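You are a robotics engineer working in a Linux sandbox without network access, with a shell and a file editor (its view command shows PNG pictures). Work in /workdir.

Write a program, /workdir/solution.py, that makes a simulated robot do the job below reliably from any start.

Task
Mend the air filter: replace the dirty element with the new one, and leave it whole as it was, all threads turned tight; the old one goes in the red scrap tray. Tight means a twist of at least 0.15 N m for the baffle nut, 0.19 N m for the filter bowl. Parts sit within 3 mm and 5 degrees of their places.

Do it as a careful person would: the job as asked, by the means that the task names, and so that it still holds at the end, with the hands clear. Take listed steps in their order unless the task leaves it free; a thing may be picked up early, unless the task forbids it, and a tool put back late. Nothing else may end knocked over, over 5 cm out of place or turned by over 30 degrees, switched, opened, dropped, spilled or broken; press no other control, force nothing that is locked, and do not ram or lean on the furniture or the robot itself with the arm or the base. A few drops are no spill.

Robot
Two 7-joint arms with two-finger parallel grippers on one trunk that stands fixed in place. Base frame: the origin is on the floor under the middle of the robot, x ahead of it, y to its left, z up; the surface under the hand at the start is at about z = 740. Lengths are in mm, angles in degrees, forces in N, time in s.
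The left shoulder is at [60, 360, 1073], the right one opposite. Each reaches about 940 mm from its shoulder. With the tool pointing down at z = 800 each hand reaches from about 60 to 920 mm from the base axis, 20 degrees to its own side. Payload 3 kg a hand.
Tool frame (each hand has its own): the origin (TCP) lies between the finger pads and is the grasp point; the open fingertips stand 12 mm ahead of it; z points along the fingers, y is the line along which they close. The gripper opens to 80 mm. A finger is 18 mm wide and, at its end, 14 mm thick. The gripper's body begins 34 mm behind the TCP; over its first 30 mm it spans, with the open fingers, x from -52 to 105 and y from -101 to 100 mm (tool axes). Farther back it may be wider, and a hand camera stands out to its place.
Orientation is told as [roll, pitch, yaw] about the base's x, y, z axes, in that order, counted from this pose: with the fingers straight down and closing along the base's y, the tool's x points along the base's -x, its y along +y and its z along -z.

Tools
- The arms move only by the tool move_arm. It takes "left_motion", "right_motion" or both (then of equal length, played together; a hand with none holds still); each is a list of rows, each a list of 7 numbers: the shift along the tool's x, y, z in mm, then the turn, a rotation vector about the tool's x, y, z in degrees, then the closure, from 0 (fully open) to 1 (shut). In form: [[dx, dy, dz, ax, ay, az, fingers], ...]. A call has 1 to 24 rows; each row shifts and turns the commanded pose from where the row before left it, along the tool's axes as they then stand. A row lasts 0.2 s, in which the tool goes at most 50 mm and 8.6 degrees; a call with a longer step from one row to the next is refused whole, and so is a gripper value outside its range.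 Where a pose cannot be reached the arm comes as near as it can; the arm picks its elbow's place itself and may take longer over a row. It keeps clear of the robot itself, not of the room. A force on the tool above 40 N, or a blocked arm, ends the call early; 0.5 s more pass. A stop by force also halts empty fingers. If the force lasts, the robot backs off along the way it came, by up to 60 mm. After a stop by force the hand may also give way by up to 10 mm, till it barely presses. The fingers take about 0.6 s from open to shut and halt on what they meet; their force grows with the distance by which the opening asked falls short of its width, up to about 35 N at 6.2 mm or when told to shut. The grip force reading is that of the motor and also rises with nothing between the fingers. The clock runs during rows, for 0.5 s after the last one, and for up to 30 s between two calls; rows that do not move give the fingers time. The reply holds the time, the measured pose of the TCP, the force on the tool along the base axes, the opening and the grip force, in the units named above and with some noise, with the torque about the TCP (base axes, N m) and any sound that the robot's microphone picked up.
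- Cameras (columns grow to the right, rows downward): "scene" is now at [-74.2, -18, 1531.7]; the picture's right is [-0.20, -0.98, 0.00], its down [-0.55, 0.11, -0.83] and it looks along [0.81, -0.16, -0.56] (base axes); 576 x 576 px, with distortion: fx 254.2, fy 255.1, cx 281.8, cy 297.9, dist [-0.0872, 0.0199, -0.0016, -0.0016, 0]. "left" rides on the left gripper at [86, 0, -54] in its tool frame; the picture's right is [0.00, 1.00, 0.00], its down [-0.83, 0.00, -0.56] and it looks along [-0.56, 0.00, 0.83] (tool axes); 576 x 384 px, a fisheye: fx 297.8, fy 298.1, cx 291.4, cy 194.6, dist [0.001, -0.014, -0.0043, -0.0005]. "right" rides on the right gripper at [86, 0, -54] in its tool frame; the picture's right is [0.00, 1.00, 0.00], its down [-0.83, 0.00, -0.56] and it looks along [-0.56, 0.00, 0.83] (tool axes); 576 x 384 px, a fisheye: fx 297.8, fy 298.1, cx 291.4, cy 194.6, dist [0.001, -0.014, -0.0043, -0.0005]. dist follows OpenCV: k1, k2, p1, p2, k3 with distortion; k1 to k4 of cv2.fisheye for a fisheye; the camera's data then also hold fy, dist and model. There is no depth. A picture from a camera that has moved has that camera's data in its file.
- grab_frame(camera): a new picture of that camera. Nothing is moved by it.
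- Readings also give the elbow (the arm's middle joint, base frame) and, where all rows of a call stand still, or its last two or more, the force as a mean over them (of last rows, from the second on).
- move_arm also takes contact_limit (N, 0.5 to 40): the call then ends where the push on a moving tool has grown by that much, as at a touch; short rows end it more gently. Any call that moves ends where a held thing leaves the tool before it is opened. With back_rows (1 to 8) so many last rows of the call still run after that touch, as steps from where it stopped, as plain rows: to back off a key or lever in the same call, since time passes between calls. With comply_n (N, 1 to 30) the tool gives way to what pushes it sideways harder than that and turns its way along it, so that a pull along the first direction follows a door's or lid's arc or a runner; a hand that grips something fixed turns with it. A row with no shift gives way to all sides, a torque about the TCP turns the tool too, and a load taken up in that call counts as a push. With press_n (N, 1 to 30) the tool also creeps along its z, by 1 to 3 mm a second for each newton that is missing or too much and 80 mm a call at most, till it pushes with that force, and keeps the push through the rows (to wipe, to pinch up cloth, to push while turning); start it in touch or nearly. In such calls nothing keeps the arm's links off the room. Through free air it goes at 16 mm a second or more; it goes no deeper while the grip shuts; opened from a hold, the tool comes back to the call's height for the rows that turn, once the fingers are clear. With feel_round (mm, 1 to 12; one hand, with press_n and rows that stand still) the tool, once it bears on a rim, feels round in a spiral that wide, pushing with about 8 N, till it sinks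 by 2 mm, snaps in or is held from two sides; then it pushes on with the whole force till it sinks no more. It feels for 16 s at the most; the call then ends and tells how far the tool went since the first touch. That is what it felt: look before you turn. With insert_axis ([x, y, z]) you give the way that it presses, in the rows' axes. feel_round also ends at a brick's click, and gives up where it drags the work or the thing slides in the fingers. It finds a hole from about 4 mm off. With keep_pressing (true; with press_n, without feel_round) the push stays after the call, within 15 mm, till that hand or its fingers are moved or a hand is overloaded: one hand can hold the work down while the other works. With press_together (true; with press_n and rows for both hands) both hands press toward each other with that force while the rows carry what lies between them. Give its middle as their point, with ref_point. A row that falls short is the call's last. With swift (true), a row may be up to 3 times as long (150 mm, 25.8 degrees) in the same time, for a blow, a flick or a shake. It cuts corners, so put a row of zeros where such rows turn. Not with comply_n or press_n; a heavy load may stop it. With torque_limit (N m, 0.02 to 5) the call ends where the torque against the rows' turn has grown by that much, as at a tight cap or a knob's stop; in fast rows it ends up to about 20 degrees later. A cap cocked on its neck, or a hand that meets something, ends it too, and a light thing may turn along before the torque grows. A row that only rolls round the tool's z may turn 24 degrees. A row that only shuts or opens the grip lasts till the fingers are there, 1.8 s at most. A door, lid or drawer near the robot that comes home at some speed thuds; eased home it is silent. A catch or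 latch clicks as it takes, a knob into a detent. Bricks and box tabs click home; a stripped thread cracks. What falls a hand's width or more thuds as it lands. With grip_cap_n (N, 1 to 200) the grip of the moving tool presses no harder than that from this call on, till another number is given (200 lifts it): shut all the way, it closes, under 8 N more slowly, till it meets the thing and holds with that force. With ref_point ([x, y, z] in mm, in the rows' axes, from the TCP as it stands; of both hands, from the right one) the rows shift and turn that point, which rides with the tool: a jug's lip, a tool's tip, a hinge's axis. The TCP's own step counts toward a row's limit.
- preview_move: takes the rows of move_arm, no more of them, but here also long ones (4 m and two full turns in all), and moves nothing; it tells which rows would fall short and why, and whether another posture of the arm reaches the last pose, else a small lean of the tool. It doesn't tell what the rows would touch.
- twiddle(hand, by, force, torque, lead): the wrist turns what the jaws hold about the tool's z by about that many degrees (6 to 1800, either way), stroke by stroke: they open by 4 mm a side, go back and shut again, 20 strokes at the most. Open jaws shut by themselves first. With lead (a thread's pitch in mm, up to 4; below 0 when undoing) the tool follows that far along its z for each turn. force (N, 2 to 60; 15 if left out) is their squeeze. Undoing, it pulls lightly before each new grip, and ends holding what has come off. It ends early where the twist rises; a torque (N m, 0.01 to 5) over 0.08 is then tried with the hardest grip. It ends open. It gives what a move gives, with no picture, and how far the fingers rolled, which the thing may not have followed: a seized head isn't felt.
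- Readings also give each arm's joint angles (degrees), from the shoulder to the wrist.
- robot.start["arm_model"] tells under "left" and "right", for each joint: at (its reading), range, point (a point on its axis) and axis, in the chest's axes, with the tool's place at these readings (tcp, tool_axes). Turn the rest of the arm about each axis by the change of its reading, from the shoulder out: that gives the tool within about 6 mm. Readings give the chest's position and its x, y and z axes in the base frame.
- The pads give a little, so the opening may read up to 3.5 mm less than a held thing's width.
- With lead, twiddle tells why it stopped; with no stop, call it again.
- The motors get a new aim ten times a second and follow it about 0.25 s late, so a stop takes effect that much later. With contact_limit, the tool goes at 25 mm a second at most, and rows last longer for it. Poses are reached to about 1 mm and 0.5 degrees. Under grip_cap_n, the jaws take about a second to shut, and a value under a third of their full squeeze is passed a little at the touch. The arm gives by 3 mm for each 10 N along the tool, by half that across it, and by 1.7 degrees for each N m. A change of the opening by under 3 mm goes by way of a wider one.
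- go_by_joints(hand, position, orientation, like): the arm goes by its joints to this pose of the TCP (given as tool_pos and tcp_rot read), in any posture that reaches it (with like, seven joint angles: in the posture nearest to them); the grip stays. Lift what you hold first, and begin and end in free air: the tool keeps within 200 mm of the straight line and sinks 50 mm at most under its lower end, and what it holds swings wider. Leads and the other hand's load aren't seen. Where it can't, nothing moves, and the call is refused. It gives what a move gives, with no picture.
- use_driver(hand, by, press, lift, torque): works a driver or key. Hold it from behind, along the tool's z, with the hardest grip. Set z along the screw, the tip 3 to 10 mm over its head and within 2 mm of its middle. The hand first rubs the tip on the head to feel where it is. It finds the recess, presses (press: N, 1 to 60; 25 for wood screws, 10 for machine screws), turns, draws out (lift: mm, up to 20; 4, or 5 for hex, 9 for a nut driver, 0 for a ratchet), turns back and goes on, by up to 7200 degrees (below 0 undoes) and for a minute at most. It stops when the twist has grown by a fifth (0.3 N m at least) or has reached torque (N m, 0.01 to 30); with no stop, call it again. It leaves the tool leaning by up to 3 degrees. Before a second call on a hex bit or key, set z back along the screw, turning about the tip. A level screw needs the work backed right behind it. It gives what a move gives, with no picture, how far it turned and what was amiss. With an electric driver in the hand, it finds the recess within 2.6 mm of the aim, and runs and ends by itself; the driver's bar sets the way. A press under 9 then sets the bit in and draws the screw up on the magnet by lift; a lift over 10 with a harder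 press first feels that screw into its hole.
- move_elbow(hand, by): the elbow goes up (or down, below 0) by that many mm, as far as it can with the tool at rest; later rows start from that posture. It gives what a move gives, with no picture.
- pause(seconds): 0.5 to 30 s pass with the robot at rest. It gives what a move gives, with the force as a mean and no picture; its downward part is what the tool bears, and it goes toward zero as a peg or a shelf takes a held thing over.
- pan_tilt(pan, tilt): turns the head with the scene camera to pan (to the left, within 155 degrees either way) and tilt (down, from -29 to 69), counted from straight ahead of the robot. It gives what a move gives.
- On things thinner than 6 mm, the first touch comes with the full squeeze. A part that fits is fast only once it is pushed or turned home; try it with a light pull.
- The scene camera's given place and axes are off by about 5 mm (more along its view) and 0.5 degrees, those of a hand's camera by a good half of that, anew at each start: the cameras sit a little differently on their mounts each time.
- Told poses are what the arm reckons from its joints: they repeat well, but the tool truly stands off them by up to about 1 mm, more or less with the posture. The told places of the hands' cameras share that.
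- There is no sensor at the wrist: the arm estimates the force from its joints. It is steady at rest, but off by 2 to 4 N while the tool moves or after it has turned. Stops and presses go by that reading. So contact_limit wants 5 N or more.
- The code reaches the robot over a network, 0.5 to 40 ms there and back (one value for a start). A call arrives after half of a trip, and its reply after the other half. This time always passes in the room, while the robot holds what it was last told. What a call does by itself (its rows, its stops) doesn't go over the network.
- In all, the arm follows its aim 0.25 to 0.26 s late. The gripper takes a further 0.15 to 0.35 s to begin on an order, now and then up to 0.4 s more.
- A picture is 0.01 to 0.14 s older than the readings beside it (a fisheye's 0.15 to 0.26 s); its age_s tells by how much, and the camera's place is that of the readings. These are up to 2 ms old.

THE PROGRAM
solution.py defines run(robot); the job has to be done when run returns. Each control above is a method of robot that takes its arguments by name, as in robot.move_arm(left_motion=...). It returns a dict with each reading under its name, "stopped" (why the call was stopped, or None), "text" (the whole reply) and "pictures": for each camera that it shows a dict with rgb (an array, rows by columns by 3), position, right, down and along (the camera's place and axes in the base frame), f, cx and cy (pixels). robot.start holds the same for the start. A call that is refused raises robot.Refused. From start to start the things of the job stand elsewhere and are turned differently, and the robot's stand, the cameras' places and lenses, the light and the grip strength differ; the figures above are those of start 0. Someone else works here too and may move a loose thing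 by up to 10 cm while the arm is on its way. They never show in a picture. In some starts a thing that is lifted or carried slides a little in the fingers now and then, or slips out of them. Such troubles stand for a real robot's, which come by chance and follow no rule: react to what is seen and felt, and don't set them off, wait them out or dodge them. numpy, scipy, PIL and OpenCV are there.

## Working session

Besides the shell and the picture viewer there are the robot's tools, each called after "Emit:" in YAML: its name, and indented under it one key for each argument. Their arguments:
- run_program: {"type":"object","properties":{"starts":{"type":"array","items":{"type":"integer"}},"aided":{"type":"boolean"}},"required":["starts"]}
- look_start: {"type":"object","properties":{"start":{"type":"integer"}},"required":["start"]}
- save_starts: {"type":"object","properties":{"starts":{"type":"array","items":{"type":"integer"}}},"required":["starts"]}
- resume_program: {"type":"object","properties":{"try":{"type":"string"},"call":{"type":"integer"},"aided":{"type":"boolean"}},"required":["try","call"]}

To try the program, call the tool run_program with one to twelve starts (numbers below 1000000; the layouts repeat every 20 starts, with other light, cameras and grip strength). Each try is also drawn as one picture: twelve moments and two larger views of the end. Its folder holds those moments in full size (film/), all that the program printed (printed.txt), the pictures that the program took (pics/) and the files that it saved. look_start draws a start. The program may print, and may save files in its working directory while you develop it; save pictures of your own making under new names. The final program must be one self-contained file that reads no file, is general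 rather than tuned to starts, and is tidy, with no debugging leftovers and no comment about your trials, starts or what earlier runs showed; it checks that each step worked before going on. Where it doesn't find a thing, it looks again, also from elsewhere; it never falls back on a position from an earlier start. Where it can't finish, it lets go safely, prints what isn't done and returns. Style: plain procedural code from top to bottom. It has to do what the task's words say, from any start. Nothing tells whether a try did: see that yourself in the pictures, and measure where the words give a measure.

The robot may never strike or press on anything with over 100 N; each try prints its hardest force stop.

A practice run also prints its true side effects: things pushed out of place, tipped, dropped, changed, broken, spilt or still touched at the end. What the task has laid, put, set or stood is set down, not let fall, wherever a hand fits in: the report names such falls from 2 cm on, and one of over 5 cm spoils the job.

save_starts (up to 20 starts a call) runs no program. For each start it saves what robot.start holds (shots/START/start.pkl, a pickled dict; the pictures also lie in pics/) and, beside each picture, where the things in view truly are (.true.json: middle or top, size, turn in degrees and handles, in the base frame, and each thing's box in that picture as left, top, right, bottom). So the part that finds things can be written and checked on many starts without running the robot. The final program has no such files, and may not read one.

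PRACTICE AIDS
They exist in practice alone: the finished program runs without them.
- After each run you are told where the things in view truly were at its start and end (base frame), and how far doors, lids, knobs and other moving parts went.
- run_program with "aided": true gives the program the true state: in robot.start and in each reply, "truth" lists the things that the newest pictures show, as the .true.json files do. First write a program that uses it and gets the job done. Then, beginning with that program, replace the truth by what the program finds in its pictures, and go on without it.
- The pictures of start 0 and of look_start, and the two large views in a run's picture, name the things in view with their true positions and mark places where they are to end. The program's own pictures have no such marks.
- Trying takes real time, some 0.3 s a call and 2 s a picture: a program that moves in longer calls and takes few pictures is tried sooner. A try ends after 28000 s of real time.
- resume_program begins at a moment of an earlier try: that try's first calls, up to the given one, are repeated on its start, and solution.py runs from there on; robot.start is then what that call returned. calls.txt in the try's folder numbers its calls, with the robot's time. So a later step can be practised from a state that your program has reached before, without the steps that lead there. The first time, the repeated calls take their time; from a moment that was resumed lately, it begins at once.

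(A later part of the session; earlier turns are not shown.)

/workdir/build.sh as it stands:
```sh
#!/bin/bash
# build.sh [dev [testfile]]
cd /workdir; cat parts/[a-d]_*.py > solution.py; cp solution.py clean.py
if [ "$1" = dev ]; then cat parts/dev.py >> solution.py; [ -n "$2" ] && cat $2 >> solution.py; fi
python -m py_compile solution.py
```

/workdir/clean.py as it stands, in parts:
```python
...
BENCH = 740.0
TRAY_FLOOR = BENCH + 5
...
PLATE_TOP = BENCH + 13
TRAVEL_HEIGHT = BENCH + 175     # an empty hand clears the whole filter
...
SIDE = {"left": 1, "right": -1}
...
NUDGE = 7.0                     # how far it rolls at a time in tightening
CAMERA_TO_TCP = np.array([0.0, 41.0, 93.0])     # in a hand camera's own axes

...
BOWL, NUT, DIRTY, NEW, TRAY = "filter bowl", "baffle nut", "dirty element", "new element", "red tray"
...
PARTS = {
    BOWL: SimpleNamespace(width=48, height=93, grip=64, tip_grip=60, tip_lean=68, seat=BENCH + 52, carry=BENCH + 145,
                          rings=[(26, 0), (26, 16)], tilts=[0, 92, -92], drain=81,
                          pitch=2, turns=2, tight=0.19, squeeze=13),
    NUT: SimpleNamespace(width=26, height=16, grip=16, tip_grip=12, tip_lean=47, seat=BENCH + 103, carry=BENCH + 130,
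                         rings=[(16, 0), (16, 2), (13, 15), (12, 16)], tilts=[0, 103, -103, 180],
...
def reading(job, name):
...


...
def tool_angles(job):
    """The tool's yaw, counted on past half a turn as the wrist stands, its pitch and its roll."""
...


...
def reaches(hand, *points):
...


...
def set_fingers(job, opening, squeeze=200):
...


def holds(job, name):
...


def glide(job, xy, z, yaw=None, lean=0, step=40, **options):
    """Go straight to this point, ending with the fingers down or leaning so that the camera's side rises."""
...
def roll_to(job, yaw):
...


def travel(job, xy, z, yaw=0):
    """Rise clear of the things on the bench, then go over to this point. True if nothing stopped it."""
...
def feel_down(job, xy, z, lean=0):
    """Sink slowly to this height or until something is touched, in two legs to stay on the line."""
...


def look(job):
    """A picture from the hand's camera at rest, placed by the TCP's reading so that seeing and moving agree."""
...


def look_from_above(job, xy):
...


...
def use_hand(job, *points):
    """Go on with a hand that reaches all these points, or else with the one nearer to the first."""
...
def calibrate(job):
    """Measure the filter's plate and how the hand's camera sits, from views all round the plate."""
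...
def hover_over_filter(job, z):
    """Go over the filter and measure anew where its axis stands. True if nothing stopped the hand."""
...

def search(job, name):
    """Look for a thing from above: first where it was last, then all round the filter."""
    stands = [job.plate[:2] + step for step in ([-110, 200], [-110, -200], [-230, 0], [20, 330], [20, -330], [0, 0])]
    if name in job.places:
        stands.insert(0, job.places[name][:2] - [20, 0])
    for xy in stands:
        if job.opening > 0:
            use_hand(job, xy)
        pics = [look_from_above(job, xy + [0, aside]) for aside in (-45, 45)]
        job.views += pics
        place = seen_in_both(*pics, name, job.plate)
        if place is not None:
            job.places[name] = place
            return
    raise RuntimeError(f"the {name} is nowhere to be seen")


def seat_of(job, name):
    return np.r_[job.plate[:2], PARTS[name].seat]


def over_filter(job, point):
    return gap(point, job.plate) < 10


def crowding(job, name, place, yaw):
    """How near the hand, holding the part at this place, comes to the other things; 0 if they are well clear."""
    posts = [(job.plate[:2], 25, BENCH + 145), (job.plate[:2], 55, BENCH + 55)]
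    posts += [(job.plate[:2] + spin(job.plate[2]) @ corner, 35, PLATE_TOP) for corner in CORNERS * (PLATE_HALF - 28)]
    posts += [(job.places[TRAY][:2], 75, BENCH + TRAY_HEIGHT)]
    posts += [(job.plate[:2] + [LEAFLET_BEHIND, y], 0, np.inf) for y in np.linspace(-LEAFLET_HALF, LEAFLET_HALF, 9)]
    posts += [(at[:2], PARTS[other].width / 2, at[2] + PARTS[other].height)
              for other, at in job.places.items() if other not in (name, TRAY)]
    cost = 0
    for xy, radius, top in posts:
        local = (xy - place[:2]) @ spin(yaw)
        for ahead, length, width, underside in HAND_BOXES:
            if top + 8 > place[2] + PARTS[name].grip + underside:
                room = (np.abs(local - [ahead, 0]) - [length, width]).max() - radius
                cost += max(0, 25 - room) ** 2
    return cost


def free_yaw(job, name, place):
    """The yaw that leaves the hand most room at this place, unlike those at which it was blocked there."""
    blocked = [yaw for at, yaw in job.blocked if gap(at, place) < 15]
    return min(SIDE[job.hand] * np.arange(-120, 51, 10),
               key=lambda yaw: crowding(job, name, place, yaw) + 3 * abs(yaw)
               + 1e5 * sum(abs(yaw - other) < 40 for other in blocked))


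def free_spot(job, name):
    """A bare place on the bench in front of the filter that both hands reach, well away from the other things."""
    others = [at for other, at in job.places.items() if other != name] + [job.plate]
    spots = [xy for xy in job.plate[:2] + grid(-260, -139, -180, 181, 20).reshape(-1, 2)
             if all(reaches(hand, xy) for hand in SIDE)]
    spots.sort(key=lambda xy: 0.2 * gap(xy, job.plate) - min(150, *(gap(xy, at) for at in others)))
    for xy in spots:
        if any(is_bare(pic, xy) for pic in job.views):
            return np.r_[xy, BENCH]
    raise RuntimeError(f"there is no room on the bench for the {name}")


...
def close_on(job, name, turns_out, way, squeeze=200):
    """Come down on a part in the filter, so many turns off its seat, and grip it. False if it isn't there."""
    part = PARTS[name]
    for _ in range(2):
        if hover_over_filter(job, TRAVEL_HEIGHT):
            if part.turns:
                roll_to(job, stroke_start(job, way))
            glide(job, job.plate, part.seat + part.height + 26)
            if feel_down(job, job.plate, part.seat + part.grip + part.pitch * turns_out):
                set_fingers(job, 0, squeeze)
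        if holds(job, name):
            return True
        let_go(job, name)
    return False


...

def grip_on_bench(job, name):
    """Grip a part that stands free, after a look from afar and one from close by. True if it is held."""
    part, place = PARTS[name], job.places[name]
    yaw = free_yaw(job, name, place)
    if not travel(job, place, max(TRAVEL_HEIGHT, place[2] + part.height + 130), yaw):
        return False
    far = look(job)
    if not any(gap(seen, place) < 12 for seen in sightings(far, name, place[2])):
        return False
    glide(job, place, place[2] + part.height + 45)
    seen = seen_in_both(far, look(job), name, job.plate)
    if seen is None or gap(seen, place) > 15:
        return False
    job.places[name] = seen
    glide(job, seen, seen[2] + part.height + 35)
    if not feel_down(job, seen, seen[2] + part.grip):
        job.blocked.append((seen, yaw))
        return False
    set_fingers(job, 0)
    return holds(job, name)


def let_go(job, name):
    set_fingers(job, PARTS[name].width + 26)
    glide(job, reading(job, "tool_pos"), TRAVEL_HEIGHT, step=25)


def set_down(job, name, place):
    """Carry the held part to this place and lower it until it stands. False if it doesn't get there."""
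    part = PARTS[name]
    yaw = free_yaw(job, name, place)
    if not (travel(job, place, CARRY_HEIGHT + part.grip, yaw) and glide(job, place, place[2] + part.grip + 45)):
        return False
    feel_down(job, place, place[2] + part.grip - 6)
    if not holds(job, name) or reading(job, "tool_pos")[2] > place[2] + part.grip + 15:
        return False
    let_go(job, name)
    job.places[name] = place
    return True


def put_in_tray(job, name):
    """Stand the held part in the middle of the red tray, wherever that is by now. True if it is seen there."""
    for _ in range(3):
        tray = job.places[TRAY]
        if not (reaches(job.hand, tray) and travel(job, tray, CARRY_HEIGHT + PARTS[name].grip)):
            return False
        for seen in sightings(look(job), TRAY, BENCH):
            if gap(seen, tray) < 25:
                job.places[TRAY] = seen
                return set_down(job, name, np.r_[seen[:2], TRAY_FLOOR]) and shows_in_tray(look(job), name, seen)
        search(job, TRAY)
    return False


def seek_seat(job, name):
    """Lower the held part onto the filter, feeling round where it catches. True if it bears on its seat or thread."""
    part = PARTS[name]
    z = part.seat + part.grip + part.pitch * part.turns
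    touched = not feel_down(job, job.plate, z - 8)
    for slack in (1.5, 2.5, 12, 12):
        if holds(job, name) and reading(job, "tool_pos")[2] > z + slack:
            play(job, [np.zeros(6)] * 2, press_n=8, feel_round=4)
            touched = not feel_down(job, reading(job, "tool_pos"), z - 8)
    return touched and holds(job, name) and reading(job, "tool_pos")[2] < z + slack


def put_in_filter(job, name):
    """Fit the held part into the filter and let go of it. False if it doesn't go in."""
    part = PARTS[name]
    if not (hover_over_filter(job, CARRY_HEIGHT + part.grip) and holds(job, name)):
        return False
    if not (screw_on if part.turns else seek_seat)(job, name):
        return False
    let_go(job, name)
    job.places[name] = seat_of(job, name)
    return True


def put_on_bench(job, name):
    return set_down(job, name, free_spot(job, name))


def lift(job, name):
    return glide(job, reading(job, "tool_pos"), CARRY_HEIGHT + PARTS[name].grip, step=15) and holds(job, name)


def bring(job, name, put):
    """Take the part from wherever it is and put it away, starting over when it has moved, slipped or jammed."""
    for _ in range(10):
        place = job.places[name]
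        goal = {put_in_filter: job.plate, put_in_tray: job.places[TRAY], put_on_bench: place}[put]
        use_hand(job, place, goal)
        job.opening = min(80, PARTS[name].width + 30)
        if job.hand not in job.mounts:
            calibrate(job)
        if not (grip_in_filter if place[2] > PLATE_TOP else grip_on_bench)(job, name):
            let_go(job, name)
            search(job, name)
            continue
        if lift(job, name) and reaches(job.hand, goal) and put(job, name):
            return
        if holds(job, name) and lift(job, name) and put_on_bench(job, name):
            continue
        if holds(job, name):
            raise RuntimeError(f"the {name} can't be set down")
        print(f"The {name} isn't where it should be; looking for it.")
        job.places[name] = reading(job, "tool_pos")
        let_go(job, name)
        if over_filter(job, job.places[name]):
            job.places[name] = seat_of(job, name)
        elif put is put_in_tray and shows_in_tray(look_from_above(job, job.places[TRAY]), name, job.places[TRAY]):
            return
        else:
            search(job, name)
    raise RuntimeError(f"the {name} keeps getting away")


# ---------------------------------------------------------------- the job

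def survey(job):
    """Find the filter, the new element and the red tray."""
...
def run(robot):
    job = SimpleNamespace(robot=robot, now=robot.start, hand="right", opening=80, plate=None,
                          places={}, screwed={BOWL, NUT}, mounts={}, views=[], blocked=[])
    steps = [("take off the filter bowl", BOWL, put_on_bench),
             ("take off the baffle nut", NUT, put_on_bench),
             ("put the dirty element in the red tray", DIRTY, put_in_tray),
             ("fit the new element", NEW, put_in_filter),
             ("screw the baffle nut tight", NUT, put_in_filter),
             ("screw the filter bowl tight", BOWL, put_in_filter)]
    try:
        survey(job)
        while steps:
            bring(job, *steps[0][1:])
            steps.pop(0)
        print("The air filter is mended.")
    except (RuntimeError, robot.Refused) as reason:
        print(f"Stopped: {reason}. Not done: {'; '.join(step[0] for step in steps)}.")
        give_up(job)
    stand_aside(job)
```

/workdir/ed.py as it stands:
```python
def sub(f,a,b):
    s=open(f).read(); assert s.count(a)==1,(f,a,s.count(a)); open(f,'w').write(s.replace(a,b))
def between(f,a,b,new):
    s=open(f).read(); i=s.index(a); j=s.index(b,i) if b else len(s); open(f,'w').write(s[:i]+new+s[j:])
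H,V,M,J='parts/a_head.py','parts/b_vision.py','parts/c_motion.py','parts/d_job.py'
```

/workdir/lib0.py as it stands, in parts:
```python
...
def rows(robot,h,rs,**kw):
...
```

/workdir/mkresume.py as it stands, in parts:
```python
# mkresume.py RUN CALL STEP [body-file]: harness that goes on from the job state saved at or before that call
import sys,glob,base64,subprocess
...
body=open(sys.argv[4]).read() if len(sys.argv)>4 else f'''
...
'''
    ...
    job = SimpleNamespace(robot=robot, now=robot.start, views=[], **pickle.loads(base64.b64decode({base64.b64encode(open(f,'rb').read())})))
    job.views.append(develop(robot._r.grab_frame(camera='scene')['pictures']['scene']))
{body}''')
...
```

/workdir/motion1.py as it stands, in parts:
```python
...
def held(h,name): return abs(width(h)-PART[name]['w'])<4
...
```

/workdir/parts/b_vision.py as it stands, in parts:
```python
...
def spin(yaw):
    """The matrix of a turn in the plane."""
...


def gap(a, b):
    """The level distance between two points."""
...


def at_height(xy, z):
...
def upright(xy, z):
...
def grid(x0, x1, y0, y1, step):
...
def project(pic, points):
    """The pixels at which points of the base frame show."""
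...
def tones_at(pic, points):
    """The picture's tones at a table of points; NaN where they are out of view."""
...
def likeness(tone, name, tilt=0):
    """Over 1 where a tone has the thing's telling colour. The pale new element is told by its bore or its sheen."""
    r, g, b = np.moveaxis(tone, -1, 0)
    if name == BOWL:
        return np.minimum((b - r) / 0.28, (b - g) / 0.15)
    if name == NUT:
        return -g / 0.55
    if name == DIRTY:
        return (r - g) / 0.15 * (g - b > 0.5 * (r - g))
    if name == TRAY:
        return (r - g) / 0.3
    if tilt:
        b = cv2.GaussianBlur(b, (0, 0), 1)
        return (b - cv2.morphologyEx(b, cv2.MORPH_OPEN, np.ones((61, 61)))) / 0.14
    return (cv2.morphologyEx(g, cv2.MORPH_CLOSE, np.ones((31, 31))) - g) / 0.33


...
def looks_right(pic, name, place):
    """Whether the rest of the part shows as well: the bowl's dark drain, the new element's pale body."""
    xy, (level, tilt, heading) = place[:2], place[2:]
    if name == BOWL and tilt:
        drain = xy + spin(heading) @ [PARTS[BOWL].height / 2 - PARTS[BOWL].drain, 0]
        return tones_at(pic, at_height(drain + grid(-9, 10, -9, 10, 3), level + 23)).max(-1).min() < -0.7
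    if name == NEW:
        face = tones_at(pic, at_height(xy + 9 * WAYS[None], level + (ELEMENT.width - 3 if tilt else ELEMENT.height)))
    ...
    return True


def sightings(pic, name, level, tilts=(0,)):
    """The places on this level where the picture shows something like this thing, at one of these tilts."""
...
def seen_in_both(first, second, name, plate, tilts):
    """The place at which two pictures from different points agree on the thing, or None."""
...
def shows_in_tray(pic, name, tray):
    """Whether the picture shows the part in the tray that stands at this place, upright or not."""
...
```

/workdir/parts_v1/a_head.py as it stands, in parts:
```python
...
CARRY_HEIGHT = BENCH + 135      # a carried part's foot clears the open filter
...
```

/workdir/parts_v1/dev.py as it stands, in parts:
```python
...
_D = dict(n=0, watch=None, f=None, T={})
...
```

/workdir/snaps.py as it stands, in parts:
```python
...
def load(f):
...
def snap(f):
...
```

View /workdir/pics/m.png

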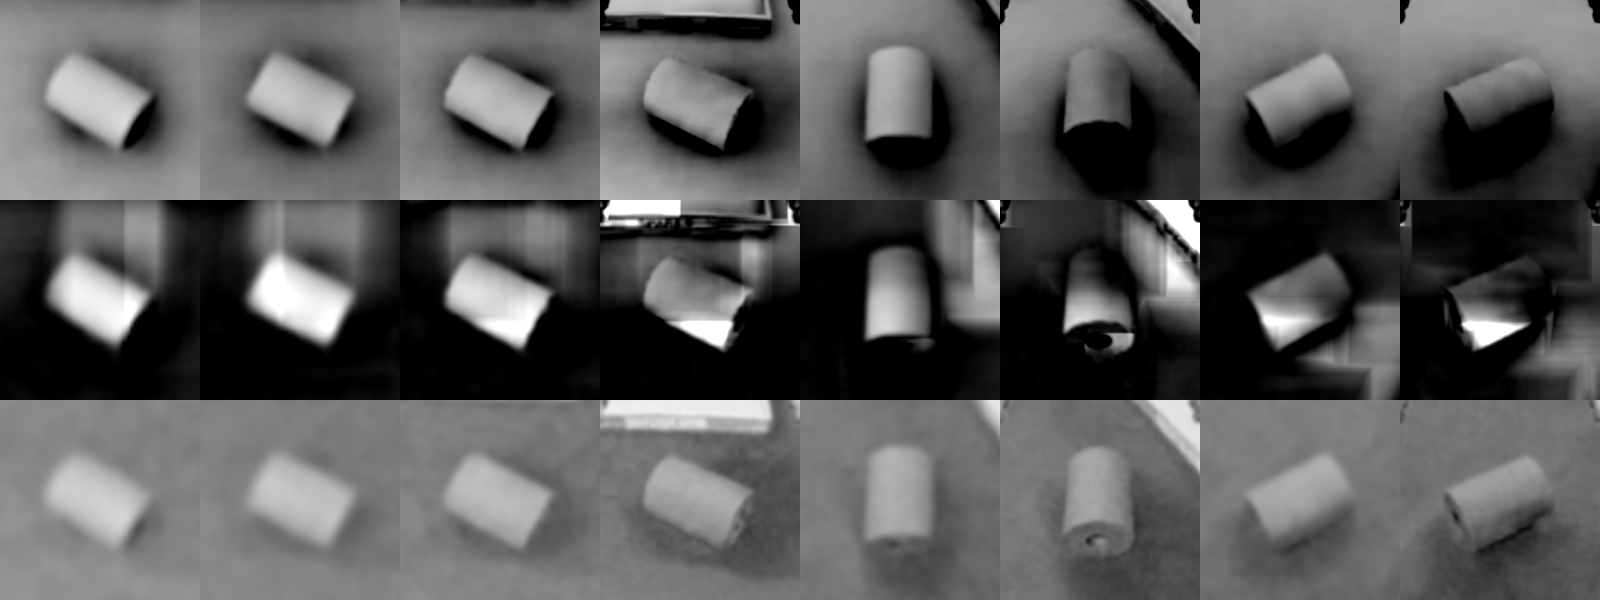

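```bash
cd /workdir && python3 - <<'E'
from ed import *
sub(V,'''        b = cv2.GaussianBlur(b, (0, 0), 1)
        return (b - cv2.morphologyEx(b, cv2.MORPH_OPEN, np.ones((61, 61)))) / 0.14
''','''        white = np.clip(128 + 150 * cv2.GaussianBlur(b + 2 * (b - r), (0, 0), 1), 0, 255)
        return (white - cv2.medianBlur(white.astype(np.uint8), 81)) / 13
''')
sub(V,'its bore or its sheen','its bore or as whiter')
sub(V,'''"""Over 1 where a tone has the thing's telling colour. The pale new element is told by its bore or as whiter."""''','''"""Over 1 where a tone has the thing's telling colour; upright, the new element is told by its dark bore."""''')
sub(V,'''        drain = xy + spin(heading) @ [PARTS[BOWL].height / 2 - PARTS[BOWL].drain, 0]
        return tones_at(pic, at_height(drain + grid(-9, 10, -9, 10, 3), level + 23)).max(-1).min() < -0.7
''','''        body, drain = (tones_at(pic, at_height(xy + spin(heading) @ [x, 0] + grid(-9, 10, -9, 10, 3), level + 23))
                       for x in (0, PARTS[BOWL].height / 2 - PARTS[BOWL].drain))
        glassy = (body[..., 1] > -0.5) & (body[..., 2] - body[..., 0] > 0.025)
        return glassy.mean() > 0.6 and drain.max(-1).min() < -0.55
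''')
sub(V,"the bowl's dark drain, the new element's pale body","the bowl's glass and dark drain, the new element's pale body")

# ---- the job
sub(J,'''def search(job, name):
    """Look for a thing from above: first where it was last, then all round the filter."""''','''def tilts_of(job, name):
    return PARTS[name].tilts if name in job.fallen else [0]


def search(job, name):
    """Look for a thing from above: first where it was last, then all round the filter. True if it is found."""''')
sub(J,'''        place = seen_in_both(*pics, name, job.plate)
        if place is not None:
            job.places[name] = place
            return
    raise RuntimeError(f"the {name} is nowhere to be seen")
''','''        place = seen_in_both(*pics, name, job.plate, tilts_of(job, name))
        if place is not None:
            job.places[name] = place
            return True
    return False


def find(job, name):
    if not (search(job, name) or search(job, name)):
        raise RuntimeError(f"the {name} is nowhere to be seen")
''')
sub(J,'return np.r_[job.plate[:2], PARTS[name].seat]','return upright(job.plate, PARTS[name].seat)')
sub(J,'return np.r_[xy, BENCH]','return upright(xy, BENCH)')
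sub(J,'''def over_filter(job, point):
    return gap(point, job.plate) < 10
''','''def grip_height(name, place):
    """The TCP's height for holding the part as it stands or lies at this place."""
    return place[2] + (PARTS[name].width / 2 + 2 if place[3] else PARTS[name].grip)


def carry_height(name):
    return PARTS[name].carry + PARTS[name].grip
''')
sub(J,'top + 8 > place[2] + PARTS[name].grip + underside','top + 8 > grip_height(name, place) + underside')
between(J,'def free_yaw','def free_spot','''def free_yaw(job, name, place):
    """The yaw that suits the part and leaves the hand most room, unlike those at which it was blocked there."""
    yaws = SIDE[job.hand] * np.arange(-120, 51, 10)
    if place[3]:
        yaws = SIDE[job.hand] * ((SIDE[job.hand] * place[4] + np.array([90, 270])) % 360 - 270)
    blocked = [yaw for at, yaw in job.blocked if gap(at, place) < 15]
    return min(yaws, key=lambda yaw: crowding(job, name, place, yaw) + 3 * abs(yaw)
               + 1e5 * sum(abs(yaw - other) < 40 for other in blocked))


''')
sub(J,'def free_spot(job, name):','def free_spot(job, name, room=150):')
sub(J,'min(150, *(gap','min(room, *(gap')
sub(J,'''            if feel_down(job, job.plate, part.seat + part.grip + part.pitch * turns_out):
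                set_fingers(job, 0, squeeze)
''','''            feel_down(job, job.plate, part.seat + part.grip + part.pitch * turns_out)
            set_fingers(job, 0, squeeze)
''')
between(J,'def grip_on_bench','def let_go','''def grip_on_bench(job, name):
    """Grip a free part, after a look from afar and, if it stands, one from close by. True if it is held."""
    part, place = PARTS[name], job.places[name]
    yaw = free_yaw(job, name, place)
    if not travel(job, place, max(TRAVEL_HEIGHT, place[2] + part.height + 130), yaw):
        return False
    far = look(job)
    seen = next((at for at in sightings(far, name, place[2], tilts_of(job, name)) if gap(at, place) < 12), None)
    if seen is not None and not (name == NEW and place[3]):
        glide(job, place, place[2] + part.height + 45)
        seen = seen_in_both(far, look(job), name, job.plate, tilts_of(job, name))
    if seen is None or gap(seen, place) > 15:
        return False
    job.places[name] = seen
    yaw = free_yaw(job, name, seen) if seen[3] else yaw
    glide(job, seen, seen[2] + part.height + 35, yaw)
    if not feel_down(job, seen, grip_height(name, seen)):
        job.blocked.append((seen, yaw))
        return False
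    set_fingers(job, 0)
    return holds(job, name)


''')
between(J,'def set_down','def put_in_tray','''def set_down(job, name, place, yaw):
    """Carry the held part to this place and lower it until it rests there. False if it doesn't get there."""
    z = grip_height(name, place)
    if not (travel(job, place, carry_height(name), yaw) and glide(job, place, z + 45)):
        return False
    feel_down(job, place, z - 6)
    if not holds(job, name) or reading(job, "tool_pos")[2] > z + SLIDE:
        return False
    let_go(job, name)
    job.places[name] = place
    return True


''')
sub(J,'CARRY_HEIGHT + PARTS[name].grip)):','carry_height(name))):')
sub(J,'''                job.places[TRAY] = seen
                return set_down(job, name, np.r_[seen[:2], TRAY_FLOOR]) and shows_in_tray(look(job), name, seen)
        search(job, TRAY)''','''                job.places[TRAY], place = seen, upright(seen, TRAY_FLOOR)
                return set_down(job, name, place, free_yaw(job, name, place)) and shows_in_tray(look(job), name, seen)
        find(job, TRAY)''')
sub(J,'(1.5, 2.5, 12, 12)','(1.5, 2.5, SLIDE, SLIDE)')
sub(J,'hover_over_filter(job, CARRY_HEIGHT + part.grip)','hover_over_filter(job, carry_height(name))')
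sub(H,'CAMERA_TO_TCP =','SLIDE = 25.0                    # how far a held part may have slid down in the fingers\nCAMERA_TO_TCP =')
between(J,'def put_on_bench','# ---------------------------------------------------------------- the job','''def put_on_bench(job, name):
    spot = free_spot(job, name)
    return set_down(job, name, spot, free_yaw(job, name, spot))


def lift(job, name):
    return glide(job, reading(job, "tool_pos"), carry_height(name), step=15) and holds(job, name)


def stand_up(job, name):
    """Lay the held, toppled part down with its top toward the robot, grip it aslant and tip it onto its foot."""
    part, (tilt, heading) = PARTS[name], job.places[name][3:]
    spot = free_spot(job, name, room=250) + [0, 0, 0, tilt, 0]
    backwards = np.cos(np.radians(tool_angles(job)[0] - heading)) < 0
    if not set_down(job, name, spot, -180 * SIDE[job.hand] * backwards):
        return
    xy, above = spot[:2] - [(part.tip_grip - part.height / 2) * np.sin(np.radians(tilt)), 0], BENCH + part.tip_grip + 30
    travel(job, xy, TRAVEL_HEIGHT)
    glide(job, xy, BENCH + 80, lean=-20)
    feel_down(job, xy, grip_height(name, spot) + 1, lean=-20)
    set_fingers(job, 0)
    glide(job, xy, above, step=15)
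    roll_to(job, -155 * SIDE[job.hand])
    glide(job, xy, above, lean=part.tip_lean)
    feel_down(job, xy, BENCH + 10, lean=part.tip_lean)
    set_fingers(job, 80)
    glide(job, xy, TRAVEL_HEIGHT, lean=part.tip_lean, step=15)
    glide(job, xy, TRAVEL_HEIGHT)
    job.places[name] = upright(xy, BENCH)


def bring(job, name, put):
    """Take the part from wherever it is and put it away, starting over when it has moved, slipped or jammed."""
    for _ in range(12):
        place = job.places[name]
        goal = {put_in_filter: job.plate, put_in_tray: job.places[TRAY], put_on_bench: place}[put]
        use_hand(job, place, goal)
        job.opening = min(80, PARTS[name].width + 30)
        if job.hand not in job.mounts:
            calibrate(job)
        if not (grip_in_filter if place[2] > PLATE_TOP else grip_on_bench)(job, name):
            let_go(job, name)
            find(job, name)
            continue
        if lift(job, name) and job.places[name][3]:
            stand_up(job, name)
        elif holds(job, name) and reaches(job.hand, goal) and put(job, name):
            return
        if holds(job, name) and lift(job, name) and put_on_bench(job, name):
            continue
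        if holds(job, name):
            raise RuntimeError(f"the {name} can't be set down")
        print(f"Looking where the {name} has got to.")
        let_go(job, name)
        job.fallen.add(name)
        job.places[name] = upright(reading(job, "tool_pos"), BENCH)
        if put is put_in_tray and shows_in_tray(look_from_above(job, job.places[TRAY]), name, job.places[TRAY]):
            return
        if gap(job.places[name], job.plate) < 10 or not search(job, name):
            job.places[name] = seat_of(job, name)
    raise RuntimeError(f"the {name} keeps getting away")


''')
sub(J,'''                    job.places[name] = place
        search(job, name)''','''                    job.places[name] = place
        find(job, name)''')
sub(J,'screwed={BOWL, NUT}, mounts','screwed={BOWL, NUT}, fallen=set(), mounts')
s=open('mkresume.py').read()
s=s.replace("    job.views.append(","    job.fallen = getattr(job, 'fallen', set()); job.places = {{k: np.r_[v, 0, 0][:5] for k, v in job.places.items()}}\n    job.views.append(")
open('mkresume.py','w').write(s)
E
cat > parts/test.py <<'E'
def lay(job, name, at, yaw2):
    g, L = {BOWL: (62, 66), NEW: (33, 55), DIRTY: (33, 55), NUT: (15, 45)}[name]
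    job.opening = min(80, PARTS[name].width + 30)
    travel(job, at, 915, -155 * SIDE[job.hand]); glide(job, at, 915, lean=L); glide(job, at, 740 + g + 45, lean=L)
    glide(job, at, 740 + g, lean=L, step=4, contact_limit=7); set_fingers(job, 0)
    glide(job, at, 740 + g + 30, lean=L); glide(job, at, 740 + g + 30); roll_to(job, yaw2)
    glide(job, at, 740 + g + 25, lean=-20); glide(job, at, 750, lean=-20, step=4, contact_limit=7)
    set_fingers(job, PARTS[name].width + 26); glide(job, at, 850, lean=-20); glide(job, at, 915)
    job.fallen.add(name)
def _test(robot):
    job = SimpleNamespace(robot=robot, now=robot.start, hand="right", opening=80, plate=None,
                          places={}, screwed={BOWL, NUT}, fallen=set(), mounts={}, views=[], blocked=[])
    survey(job)
    use_hand(job, job.places[NEW]); calibrate(job)
    lay(job, NEW, job.places[NEW], (job.places[NEW][0] * 7) % 180 - 90)
    print(_D['T'][NEW])
    try:
        find(job, NEW); print(job.places[NEW])
        bring(job, NEW, put_on_bench)
    except RuntimeError as e: print(e)
E
./build.sh dev parts/test.py; python t12.py new 'runs/025*/snap*'; python t12.py bowl 'runs/025*/snap*' | grep -v '\[\]'
```

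```text
025 003 d 214 1083 tilt 0 152 [(0.1, 0.4, 0, 9), (96.8, 11.8, 0, 17)] 0.4
025 059 d 116 1083 tilt 90 -31 [(92.3, 7.9, 0, 43), (60.7, -432.9, 90, 69), (0.4, 1.9, 90, 59)] 0.6
025 062 d 117 1083 tilt 90 -31 [(0.7, 0.4, 90, 59), (92.4, 16.2, 0, 8)] 0.4
025 065 d 86 968 tilt 90 -31 [(85.5, 12.3, 0, 6), (0.4, 1.2, 90, 61)] 0.6
025 068 d 86 864 tilt 90 -31 [(0.1, 1.0, 90, 57)] 0.5
025 072 d 85 968 tilt 90 -31 [(91.0, 2.1, 0, -10), (-233.5, 371.1, 90, 82)] 0.6
025 075 d 86 863 tilt 90 -31 [(-111.8, 410.5, 90, 32)] 0.5
025 079 d 85 968 tilt 90 -31 [] 0.4
025 082 d 86 864 tilt 90 -31 [(-285.0, 93.0, 90, 150)] 0.4
025 088 d 239 1082 tilt 90 -31 [(90.4, -5.1, 0, 21), (-56.6, -329.9, 0, -17)] 0.4
025 091 d 172 1083 tilt 90 -31 [(90.2, 3.1, 0, -8), (192.1, 170.0, 0, -39), (265.7, -103.7, 90, 133)] 0.5
025 094 d 190 967 tilt 90 -31 [(82.2, -7.5, 0, 26), (57.8, -433.4, 90, 72), (174.2, -226.0, 90, 99)] 0.5
025 097 d 191 864 tilt 90 -31 [] 0.7
025 101 d 239 968 tilt 90 -31 [(89.0, -16.7, 0, 167)] 0.5
025 104 d 240 864 tilt 90 -31 [] 0.6
025 108 d 230 968 tilt 90 -31 [(99.8, -16.8, 0, 180)] 0.2
025 111 d 230 863 tilt 90 -31 [(22.4, 140.2, 90, 183)] 0.4
025 120 d 294 1082 tilt 90 -31 [(91.5, -11.0, 0, 149)] 0.5
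025 123 d 327 967 tilt 90 -31 [(83.7, -27.9, 0, -4)] 0.5
025 126 d 329 886 tilt 90 -31 [(211.9, -454.3, 90, 159)] 0.6
025 003 d 199 1083 tilt 0 102 [(0.1, -0.3, 0, 5)] 0.1
025 059 d 285 1083 tilt 92 -61 [(-0.7, -2.2, 92, 29)] 0.1
025 088 d 166 1082 tilt 92 -61 [(1.9, -1.8, 92, 30)] 0.1
025 091 d 240 1083 tilt 92 -61 [(-0.3, -0.8, 92, 388)] 0.2
025 094 d 190 967 tilt 92 -61 [(-0.1, -0.1, 92, 388)] 0.1
025 117 d 112 1082 tilt 92 -61 [(0.4, -0.4, 92, 29)] 0.1
025 120 d 117 1082 tilt 92 -61 [(0.9, -1.6, 92, 390)] 0.1
025 123 d 86 967 tilt 92 -61 [(-0.3, 0.5, 92, 388)] 0.1
025 126 d 86 886 tilt 92 -61 [(-0.8, 1.4, 92, 28)] 0.1
025 130 d 86 968 tilt 92 -61 [(-0.4, -0.6, 92, 29)] 0.1
025 133 d 87 885 tilt 92 -61 [(-1.2, 1.1, 92, 27)] 0.1
025 137 d 86 968 tilt 92 -61 [(-0.7, -0.9, 92, 29)] 0.1
025 140 d 86 885 tilt 92 -61 [(-1.2, -0.9, 92, 28)] 0.1
```

Emit:
run_program:
  starts: [7,12,5,44,2]
  aided: true

```text
start 7: the program ran to its end; ended at 177 s after 135 calls; force stops 0; side effects: none; picture: runs/026_start7/film.png
truly, at the start (base frame, mm): new element middle [406.0, 256.0, 758.0], turned -128.0 degrees; baffle nut middle [603.0, 60.0, 851.0], turned -90.0 degrees; filter bowl middle [603.0, 60.0, 839.0], turned -90.0 degrees; dirty element middle [603.0, 60.0, 825.0], turned -90.0 degrees; red scrap tray top [605.0, -195.0, 745.0], turned -105.0 degrees; white spares tray middle [621.0, 267.0, 747.0], turned -88.0 degrees; orange t-shirt middle [601.0, 591.0, 780.0], its own corners (two of the hem, then the upper outer ends) [[646.0, 532.0, 745.0], [598.0, 568.0, 745.0], [608.0, 690.0, 745.0], [685.0, 553.0, 745.0]], the middle of its top edge [595.0, 616.0, 801.0], 17% lying open; red scrap tray middle [605.0, -195.0, 752.0],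 turned -105.0 degrees; shirt basket middle [600.0, 595.0, 765.0], turned -90.0 degrees; filter head middle [603.0, 60.0, 795.0], turned -90.0 degrees; blue t-shirt middle [602.0, -469.0, 780.0], its own corners (two of the hem, then the upper outer ends) [[647.0, -528.0, 745.0], [598.0, -492.0, 745.0], [609.0, -370.0, 745.0], [685.0, -507.0, 745.0]], the middle of its top edge [595.0, -444.0, 801.0], 17% lying open; leaflet middle [811.0, 73.0, 873.0], turned -87.0 degrees; shirt basket middle [600.0, -465.0, 765.0], turned -90.0 degrees
truly, at the end (base frame, mm): new element middle [410.0, 270.0, 753.0], turned 135.0 degrees; baffle nut middle [603.0, 60.0, 851.0], turned -90.0 degrees; filter bowl middle [603.0, 60.0, 839.0], turned -90.0 degrees; dirty element middle [603.0, 60.0, 825.0], turned -90.0 degrees; red scrap tray top [605.0, -195.0, 745.0], turned -105.0 degrees; filter head middle [603.0, 60.0, 795.0], turned -90.0 degrees; leaflet middle [811.0, 73.0, 873.0], turned -87.0 degrees; orange t-shirt middle [601.0, 591.0, 780.0], its own corners (two of the hem, then the upper outer ends) [[646.0, 532.0, 745.0], [598.0, 568.0, 745.0], [608.0, 690.0, 745.0], [685.0, 553.0, 745.0]], the middle of its top edge [595.0, 616.0, 801.0], 17% lying open; white spares tray middle [621.0, 267.0, 747.0], turned -88.0 degrees; shirt basket middle [600.0, 595.0, 765.0], turned -90.0 degrees; red scrap tray middle [605.0, -195.0, 752.0], turned -105.0 degrees
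{'name': 'new element', 'centre': [410.0, 270.0, 753.0], 'size': [26.0, 26.0, 36.0], 'yaw': 135.0, 'tilt': 90, 'foot_top_z': [738.0, 768.0]}
the new element is nowhere to be seen

start 12: the program ran to its end; ended at 242 s after 198 calls; force stops 0; side effects: none; picture: runs/026_start12/film.png
truly, at the start (base frame, mm): new element middle [638.0, 194.0, 758.0], turned 109.0 degrees; baffle nut middle [753.0, 110.0, 851.0], turned -90.0 degrees; filter bowl middle [753.0, 110.0, 839.0], turned -90.0 degrees; dirty element middle [753.0, 110.0, 825.0], turned -90.0 degrees; red scrap tray top [708.0, -173.0, 745.0], turned -80.0 degrees; white spares tray middle [763.0, 381.0, 747.0], turned -121.0 degrees; filter head middle [753.0, 110.0, 795.0], turned -90.0 degrees; red scrap tray middle [708.0, -173.0, 752.0], turned -80.0 degrees; orange t-shirt middle [752.0, 641.0, 780.0], its own corners (two of the hem, then the upper outer ends) [[796.0, 582.0, 745.0], [748.0, 618.0, 745.0], [759.0, 740.0, 745.0], [835.0, 602.0, 745.0]], the middle of its top edge [745.0, 666.0, 801.0], 17% lying open; shirt basket middle [750.0, 645.0, 765.0], turned -90.0 degrees
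truly, at the end (base frame, mm): new element middle [646.0, 206.0, 753.0], turned -32.0 degrees; baffle nut middle [753.0, 110.0, 851.0], turned -90.0 degrees; filter bowl middle [753.0, 110.0, 839.0], turned -90.0 degrees; dirty element middle [753.0, 110.0, 825.0], turned -90.0 degrees; red scrap tray top [708.0, -173.0, 745.0], turned -80.0 degrees; filter head middle [753.0, 110.0, 795.0], turned -90.0 degrees; white spares tray middle [763.0, 381.0, 747.0], turned -121.0 degrees; blue t-shirt middle [752.0, -419.0, 780.0], its own corners (two of the hem, then the upper outer ends) [[796.0, -478.0, 745.0], [748.0, -442.0, 745.0], [759.0, -320.0, 745.0], [835.0, -458.0, 745.0]], the middle of its top edge [745.0, -394.0, 801.0], 17% lying open; shirt basket middle [750.0, -415.0, 765.0], turned -90.0 degrees; leaflet middle [962.0, 88.0, 873.0], turned -88.0 degrees
{'name': 'new element', 'centre': [646.0, 206.0, 753.0], 'size': [26.0, 26.0, 36.0], 'yaw': -32.0, 'tilt': 90, 'foot_top_z': [738.0, 768.0]}
[643.68729725 207.35314799 745.          90.          59.25949785]
the new element keeps getting away

start 5: the program ran to its end; ended at 86 s after 66 calls; force stops 2, the hardest at 52 N; side effects: none; picture: runs/026_start5/film.png
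truly, at the start (base frame, mm): new element middle [671.0, 180.0, 758.0], turned -59.0 degrees; baffle nut middle [653.0, 60.0, 851.0], turned -90.0 degrees; filter bowl middle [653.0, 60.0, 839.0], turned -90.0 degrees; dirty element middle [653.0, 60.0, 825.0], turned -90.0 degrees; red scrap tray top [608.0, -148.0, 745.0], turned -82.0 degrees; red scrap tray middle [608.0, -148.0, 752.0], turned -82.0 degrees; blue t-shirt middle [652.0, -469.0, 780.0], its own corners (two of the hem, then the upper outer ends) [[697.0, -528.0, 745.0], [648.0, -492.0, 745.0], [659.0, -370.0, 745.0], [735.0, -507.0, 745.0]], the middle of its top edge [645.0, -444.0, 801.0], 17% lying open; filter head middle [653.0, 60.0, 795.0], turned -90.0 degrees; shirt basket middle [650.0, -465.0, 765.0], turned -90.0 degrees; white spares tray middle [666.0, 335.0, 747.0], turned -86.0 degrees
truly, at the end (base frame, mm): new element middle [513.0, 1.0, 758.0], turned 22.0 degrees; baffle nut middle [653.0, 60.0, 851.0], turned -90.0 degrees; filter bowl middle [653.0, 60.0, 839.0], turned -90.0 degrees; dirty element middle [653.0, 60.0, 825.0], turned -90.0 degrees; red scrap tray top [608.0, -148.0, 745.0], turned -82.0 degrees; filter head middle [653.0, 60.0, 795.0], turned -90.0 degrees; red scrap tray middle [608.0, -148.0, 752.0], turned -82.0 degrees; blue t-shirt middle [652.0, -469.0, 780.0], its own corners (two of the hem, then the upper outer ends) [[697.0, -528.0, 745.0], [648.0, -492.0, 745.0], [659.0, -370.0, 745.0], [735.0, -507.0, 745.0]], the middle of its top edge [645.0, -444.0, 801.0], 17% lying open; shirt basket middle [650.0, -465.0, 765.0], turned -90.0 degrees; leaflet middle [894.0, 98.0, 873.0], turned -91.0 degrees; white spares tray middle [666.0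, 335.0, 747.0], turned -86.0 degrees
{'name': 'new element', 'centre': [672.0, 180.0, 758.0], 'size': [26.0, 26.0, 36.0], 'yaw': -59.0, 'tilt': 0, 'foot_top_z': [740.0, 776.0]}
[671.87217696 179.65414373 740.           0.         198.35059336]

start 44: the program ran to its end; ended at 312 s after 272 calls; force stops 0; side effects: none; picture: runs/026_start44/film.png
truly, at the start (base frame, mm): new element middle [437.0, 86.0, 758.0], turned 17.0 degrees; baffle nut middle [603.0, -40.0, 851.0], turned -90.0 degrees; filter bowl middle [603.0, -40.0, 839.0], turned -90.0 degrees; dirty element middle [603.0, -40.0, 825.0], turned -90.0 degrees; red scrap tray top [606.0, -305.0, 745.0], turned -80.0 degrees; red scrap tray middle [606.0, -305.0, 752.0], turned -80.0 degrees; white spares tray middle [612.0, 242.0, 747.0], turned -101.0 degrees; leaflet middle [813.0, 12.0, 873.0], turned -87.0 degrees; blue t-shirt middle [602.0, -569.0, 780.0], its own corners (two of the hem, then the upper outer ends) [[647.0, -628.0, 745.0], [598.0, -592.0, 745.0], [609.0, -470.0, 745.0], [685.0, -607.0, 745.0]], the middle of its top edge [595.0, -544.0, 801.0], 17% lying open; filter head middle [603.0, -40.0, 795.0], turned -90.0 degrees; shirt basket middle [600.0, -565.0, 765.0], turned -90.0 degrees; orange t-shirt middle [602.0, 491.0, 780.0], its own corners (two of the hem, then the upper outer ends) [[646.0, 432.0, 745.0], [598.0, 468.0, 745.0], [608.0, 590.0, 745.0], [685.0, 453.0, 745.0]], the middle of its top edge [595.0, 516.0, 801.0], 17% lying open; folded blue t-shirt middle [853.0, -532.0, 771.0], turned -89.0 degrees; shirt basket middle [600.0, 495.0, 765.0], turned -90.0 degrees
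truly, at the end (base frame, mm): new element middle [437.0, 99.0, 753.0], turned -4.0 degrees; baffle nut middle [603.0, -40.0, 851.0], turned -90.0 degrees; filter bowl middle [603.0, -40.0, 839.0], turned -90.0 degrees; dirty element middle [603.0, -40.0, 825.0], turned -90.0 degrees; red scrap tray top [606.0, -305.0, 745.0], turned -80.0 degrees; orange t-shirt middle [602.0, 491.0, 780.0], its own corners (two of the hem, then the upper outer ends) [[646.0, 432.0, 745.0], [598.0, 468.0, 745.0], [608.0, 590.0, 745.0], [685.0, 453.0, 745.0]], the middle of its top edge [595.0, 516.0, 801.0], 17% lying open; shirt basket middle [600.0, 495.0, 765.0], turned -90.0 degrees; white spares tray middle [612.0, 242.0, 747.0], turned -101.0 degrees; filter head middle [603.0, -40.0, 795.0], turned -90.0 degrees
{'name': 'new element', 'centre': [437.0, 99.0, 753.0], 'size': [26.0, 26.0, 36.0], 'yaw': -4.0, 'tilt': 90, 'foot_top_z': [735.0, 771.0]}
[436.26155959  98.70851373 740.          90.          83.52231031]
the new element keeps getting away

start 2: the program ran to its end; ended at 338 s after 226 calls; force stops 0; side effects: none; picture: runs/026_start2/film.png
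truly, at the start (base frame, mm): new element middle [646.0, 321.0, 758.0], turned 92.0 degrees; baffle nut middle [603.0, 10.0, 851.0], turned -90.0 degrees; filter bowl middle [603.0, 10.0, 839.0], turned -90.0 degrees; dirty element middle [603.0, 10.0, 825.0], turned -90.0 degrees; red scrap tray top [594.0, -219.0, 745.0], turned -93.0 degrees; red scrap tray middle [594.0, -219.0, 752.0], turned -93.0 degrees; white spares tray middle [586.0, 284.0, 747.0], turned -67.0 degrees; filter head middle [603.0, 10.0, 795.0], turned -90.0 degrees; leaflet middle [843.0, 50.0, 873.0], turned -78.0 degrees; orange t-shirt middle [602.0, 541.0, 780.0], its own corners (two of the hem, then the upper outer ends) [[646.0, 482.0, 745.0], [598.0, 518.0, 745.0], [609.0, 640.0, 745.0], [685.0, 502.0, 745.0]], the middle of its top edge [595.0, 566.0, 801.0], 17% lying open; shirt basket middle [600.0, 545.0, 765.0], turned -90.0 degrees; blue t-shirt middle [602.0, -519.0, 780.0], its own corners (two of the hem, then the upper outer ends) [[646.0, -578.0, 745.0], [598.0, -542.0, 745.0], [609.0, -420.0, 745.0], [685.0, -558.0, 745.0]], the middle of its top edge [595.0, -494.0, 801.0], 17% lying open; shirt basket middle [600.0, -515.0, 765.0], turned -90.0 degrees; folded blue t-shirt middle [853.0, -483.0, 771.0], turned -89.0 degrees
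truly, at the end (base frame, mm): new element middle [659.0, 324.0, 753.0], turned -147.0 degrees; baffle nut middle [603.0, 10.0, 851.0], turned -90.0 degrees; filter bowl middle [603.0, 10.0, 839.0], turned -90.0 degrees; dirty element middle [603.0, 10.0, 825.0], turned -90.0 degrees; red scrap tray top [594.0, -219.0, 745.0], turned -93.0 degrees; blue t-shirt middle [602.0, -519.0, 780.0], its own corners (two of the hem, then the upper outer ends) [[646.0, -578.0, 745.0], [598.0, -542.0, 745.0], [609.0, -420.0, 745.0], [685.0, -558.0, 745.0]], the middle of its top edge [595.0, -494.0, 801.0], 17% lying open; white spares tray middle [588.0, 284.0, 747.0], turned -67.0 degrees; orange t-shirt middle [602.0, 541.0, 780.0], its own corners (two of the hem, then the upper outer ends) [[646.0, 482.0, 745.0], [598.0, 518.0, 745.0], [609.0, 640.0, 745.0], [685.0, 502.0, 745.0]], the middle of its top edge [595.0, 566.0, 801.0], 17% lying open; shirt basket middle [600.0, -515.0, 765.0], turned -90.0 degrees; shirt basket middle [600.0, 545.0, 765.0], turned -90.0 degrees; red scrap tray middle [594.0, -219.0, 752.0], turned -93.0 degrees; leaflet middle [843.0, 50.0, 873.0], turned -78.0 degrees; filter head middle [603.0, 10.0, 795.0], turned -90.0 degrees
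{'name': 'new element', 'centre': [659.0, 324.0, 753.0], 'size': [26.0, 26.0, 36.0], 'yaw': -147.0, 'tilt': 90, 'foot_top_z': [735.0, 771.0]}
[657.92637117 324.08349578 745.          90.         123.87031195]
the new element keeps getting away
```

```bash
cd /workdir && cat > t14.py <<'E'
import sys,glob
from snaps import *
from PIL import Image
if not os.path.exists('lying.pkl'):
    L=[];seen=set()
    for f in sorted(glob.glob('runs/025*/snap*')+glob.glob('runs/026*/snap*')):
        d=load(f); t=d['truth'].get(NEW)
        if not t or d['cam']=='scene' or t['tilt']<80: continue
        key=(os.path.dirname(f),*(np.array(d['pic']['position'])/25).round())
        if key in seen or gap(t['centre'],d['pic']['position'])>200: continue
        seen.add(key); d,p,m=snap(f); L.append((f,p,t))
    pickle.dump(L,open('lying.pkl','wb'))
L=pickle.load(open('lying.pkl','rb')); rows=[]
for f,p,t in L:
    c=np.array(t['centre']); S=sightings(p,NEW,BENCH,[0,90])
    ok=[s for s in S if gap(s,c)<10]
    print(f[5:16],f.split('snap_')[1][:3],'d',int(gap(c,p['position'])),int(p['position'][2]),[(*(s[:2]-c[:2]).round(1).tolist(),int(s[3]),int((s[4]-t['yaw'])%180-90)) for s in ok],'false',len(S)-len(ok),'look',looks_right(p,NEW,np.r_[c[:2],BENCH,90,0]))
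    if not ok and p['position'][2]>900:
        uv=project(p,c); half=45*p['f']/np.linalg.norm(c-p['position']); k=70/half
        A=np.array([[-k,0,70+k*uv[0]],[0,-k,70+k*uv[1]]])
        ims=[128+300*p['tone'].mean(-1), 60*likeness(p['tone'],NEW,90), 128+1500*cv2.GaussianBlur(p['tone'][...,2]-p['tone'][...,0],(0,0),1.5)]
        rows.append(np.concatenate([cv2.warpAffine(i.astype(np.float32),A,(140,140)) for i in ims]))
if rows: Image.fromarray(np.clip(np.concatenate(rows[:12],1),0,255).astype(np.uint8)).save('pics/m.png')
E
python t14.py
```

```text
025_start39 059 d 116 1083 [(0.4, 1.9, 90, 0)] false 2 look True
025_start39 062 d 117 1083 [(0.7, 0.4, 90, 0)] false 1 look True
025_start39 065 d 86 968 [(0.4, 1.2, 90, 2)] false 1 look True
025_start39 068 d 86 864 [(0.1, 1.0, 90, -1)] false 0 look True
025_start39 072 d 85 968 [] false 2 look True
025_start39 075 d 86 863 [] false 1 look True
025_start39 079 d 85 968 [] false 0 look True
025_start39 082 d 86 864 [] false 1 look True
025_start39 091 d 172 1083 [] false 3 look True
025_start39 094 d 190 967 [] false 3 look True
025_start39 097 d 191 864 [] false 0 look True
026_start12 045 d 131 1090 [(0.9, 2.8, 90, 1)] false 2 look True
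026_start12 048 d 123 1090 [(-0.6, 0.9, 90, 1)] false 3 look True
026_start12 051 d 91 976 [] false 1 look True
026_start12 056 d 120 1090 [(0.4, 2.3, 90, 0)] false 2 look True
026_start12 059 d 123 1090 [(-0.0, 0.3, 90, 2)] false 3 look True
026_start12 073 d 110 1090 [(-0.5, 0.4, 90, 1)] false 2 look True
026_start12 076 d 177 1091 [(-1.1, -1.0, 90, 1)] false 1 look True
026_start2/ 043 d 128 1085 [(1.9, 0.9, 90, -2)] false 2 look True
026_start2/ 046 d 125 1084 [(0.8, -0.5, 90, 1)] false 2 look True
026_start2/ 049 d 90 970 [(0.7, -1.1, 90, 0)] false 0 look True
026_start2/ 064 d 88 969 [(-0.6, 1.1, 90, 0)] false 1 look True
026_start2/ 139 d 88 970 [(0.8, -0.8, 90, 0)] false 0 look True
026_start44 045 d 123 1089 [] false 1 look True
026_start44 048 d 112 1090 [(0.6, 1.0, 90, 1)] false 2 look True
026_start44 051 d 35 1090 [(-0.8, 1.0, 90, 1)] false 4 look True
026_start44 054 d 111 1089 [(-0.8, -0.3, 90, -2)] false 3 look True
026_start44 058 d 88 975 [] false 2 look True
026_start44 067 d 117 1089 [(0.5, 1.0, 90, 0)] false 0 look True
026_start44 098 d 176 1090 [(0.6, 4.4, 90, 1)] false 1 look True
026_start44 102 d 178 1084 [] false 1 look False
026_start44 115 d 199 1089 [] false 4 look False
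026_start44 118 d 121 1089 [] false 4 look False
026_start7/ 050 d 124 1077 [] false 1 look True
026_start7/ 053 d 110 1078 [(0.7, 2.2, 90, 0)] false 1 look True
026_start7/ 056 d 52 1077 [] false 2 look True
026_start7/ 059 d 18 1078 [] false 3 look True
026_start7/ 075 d 148 1083 [] false 2 look False
026_start7/ 091 d 196 1077 [] false 2 look False
```

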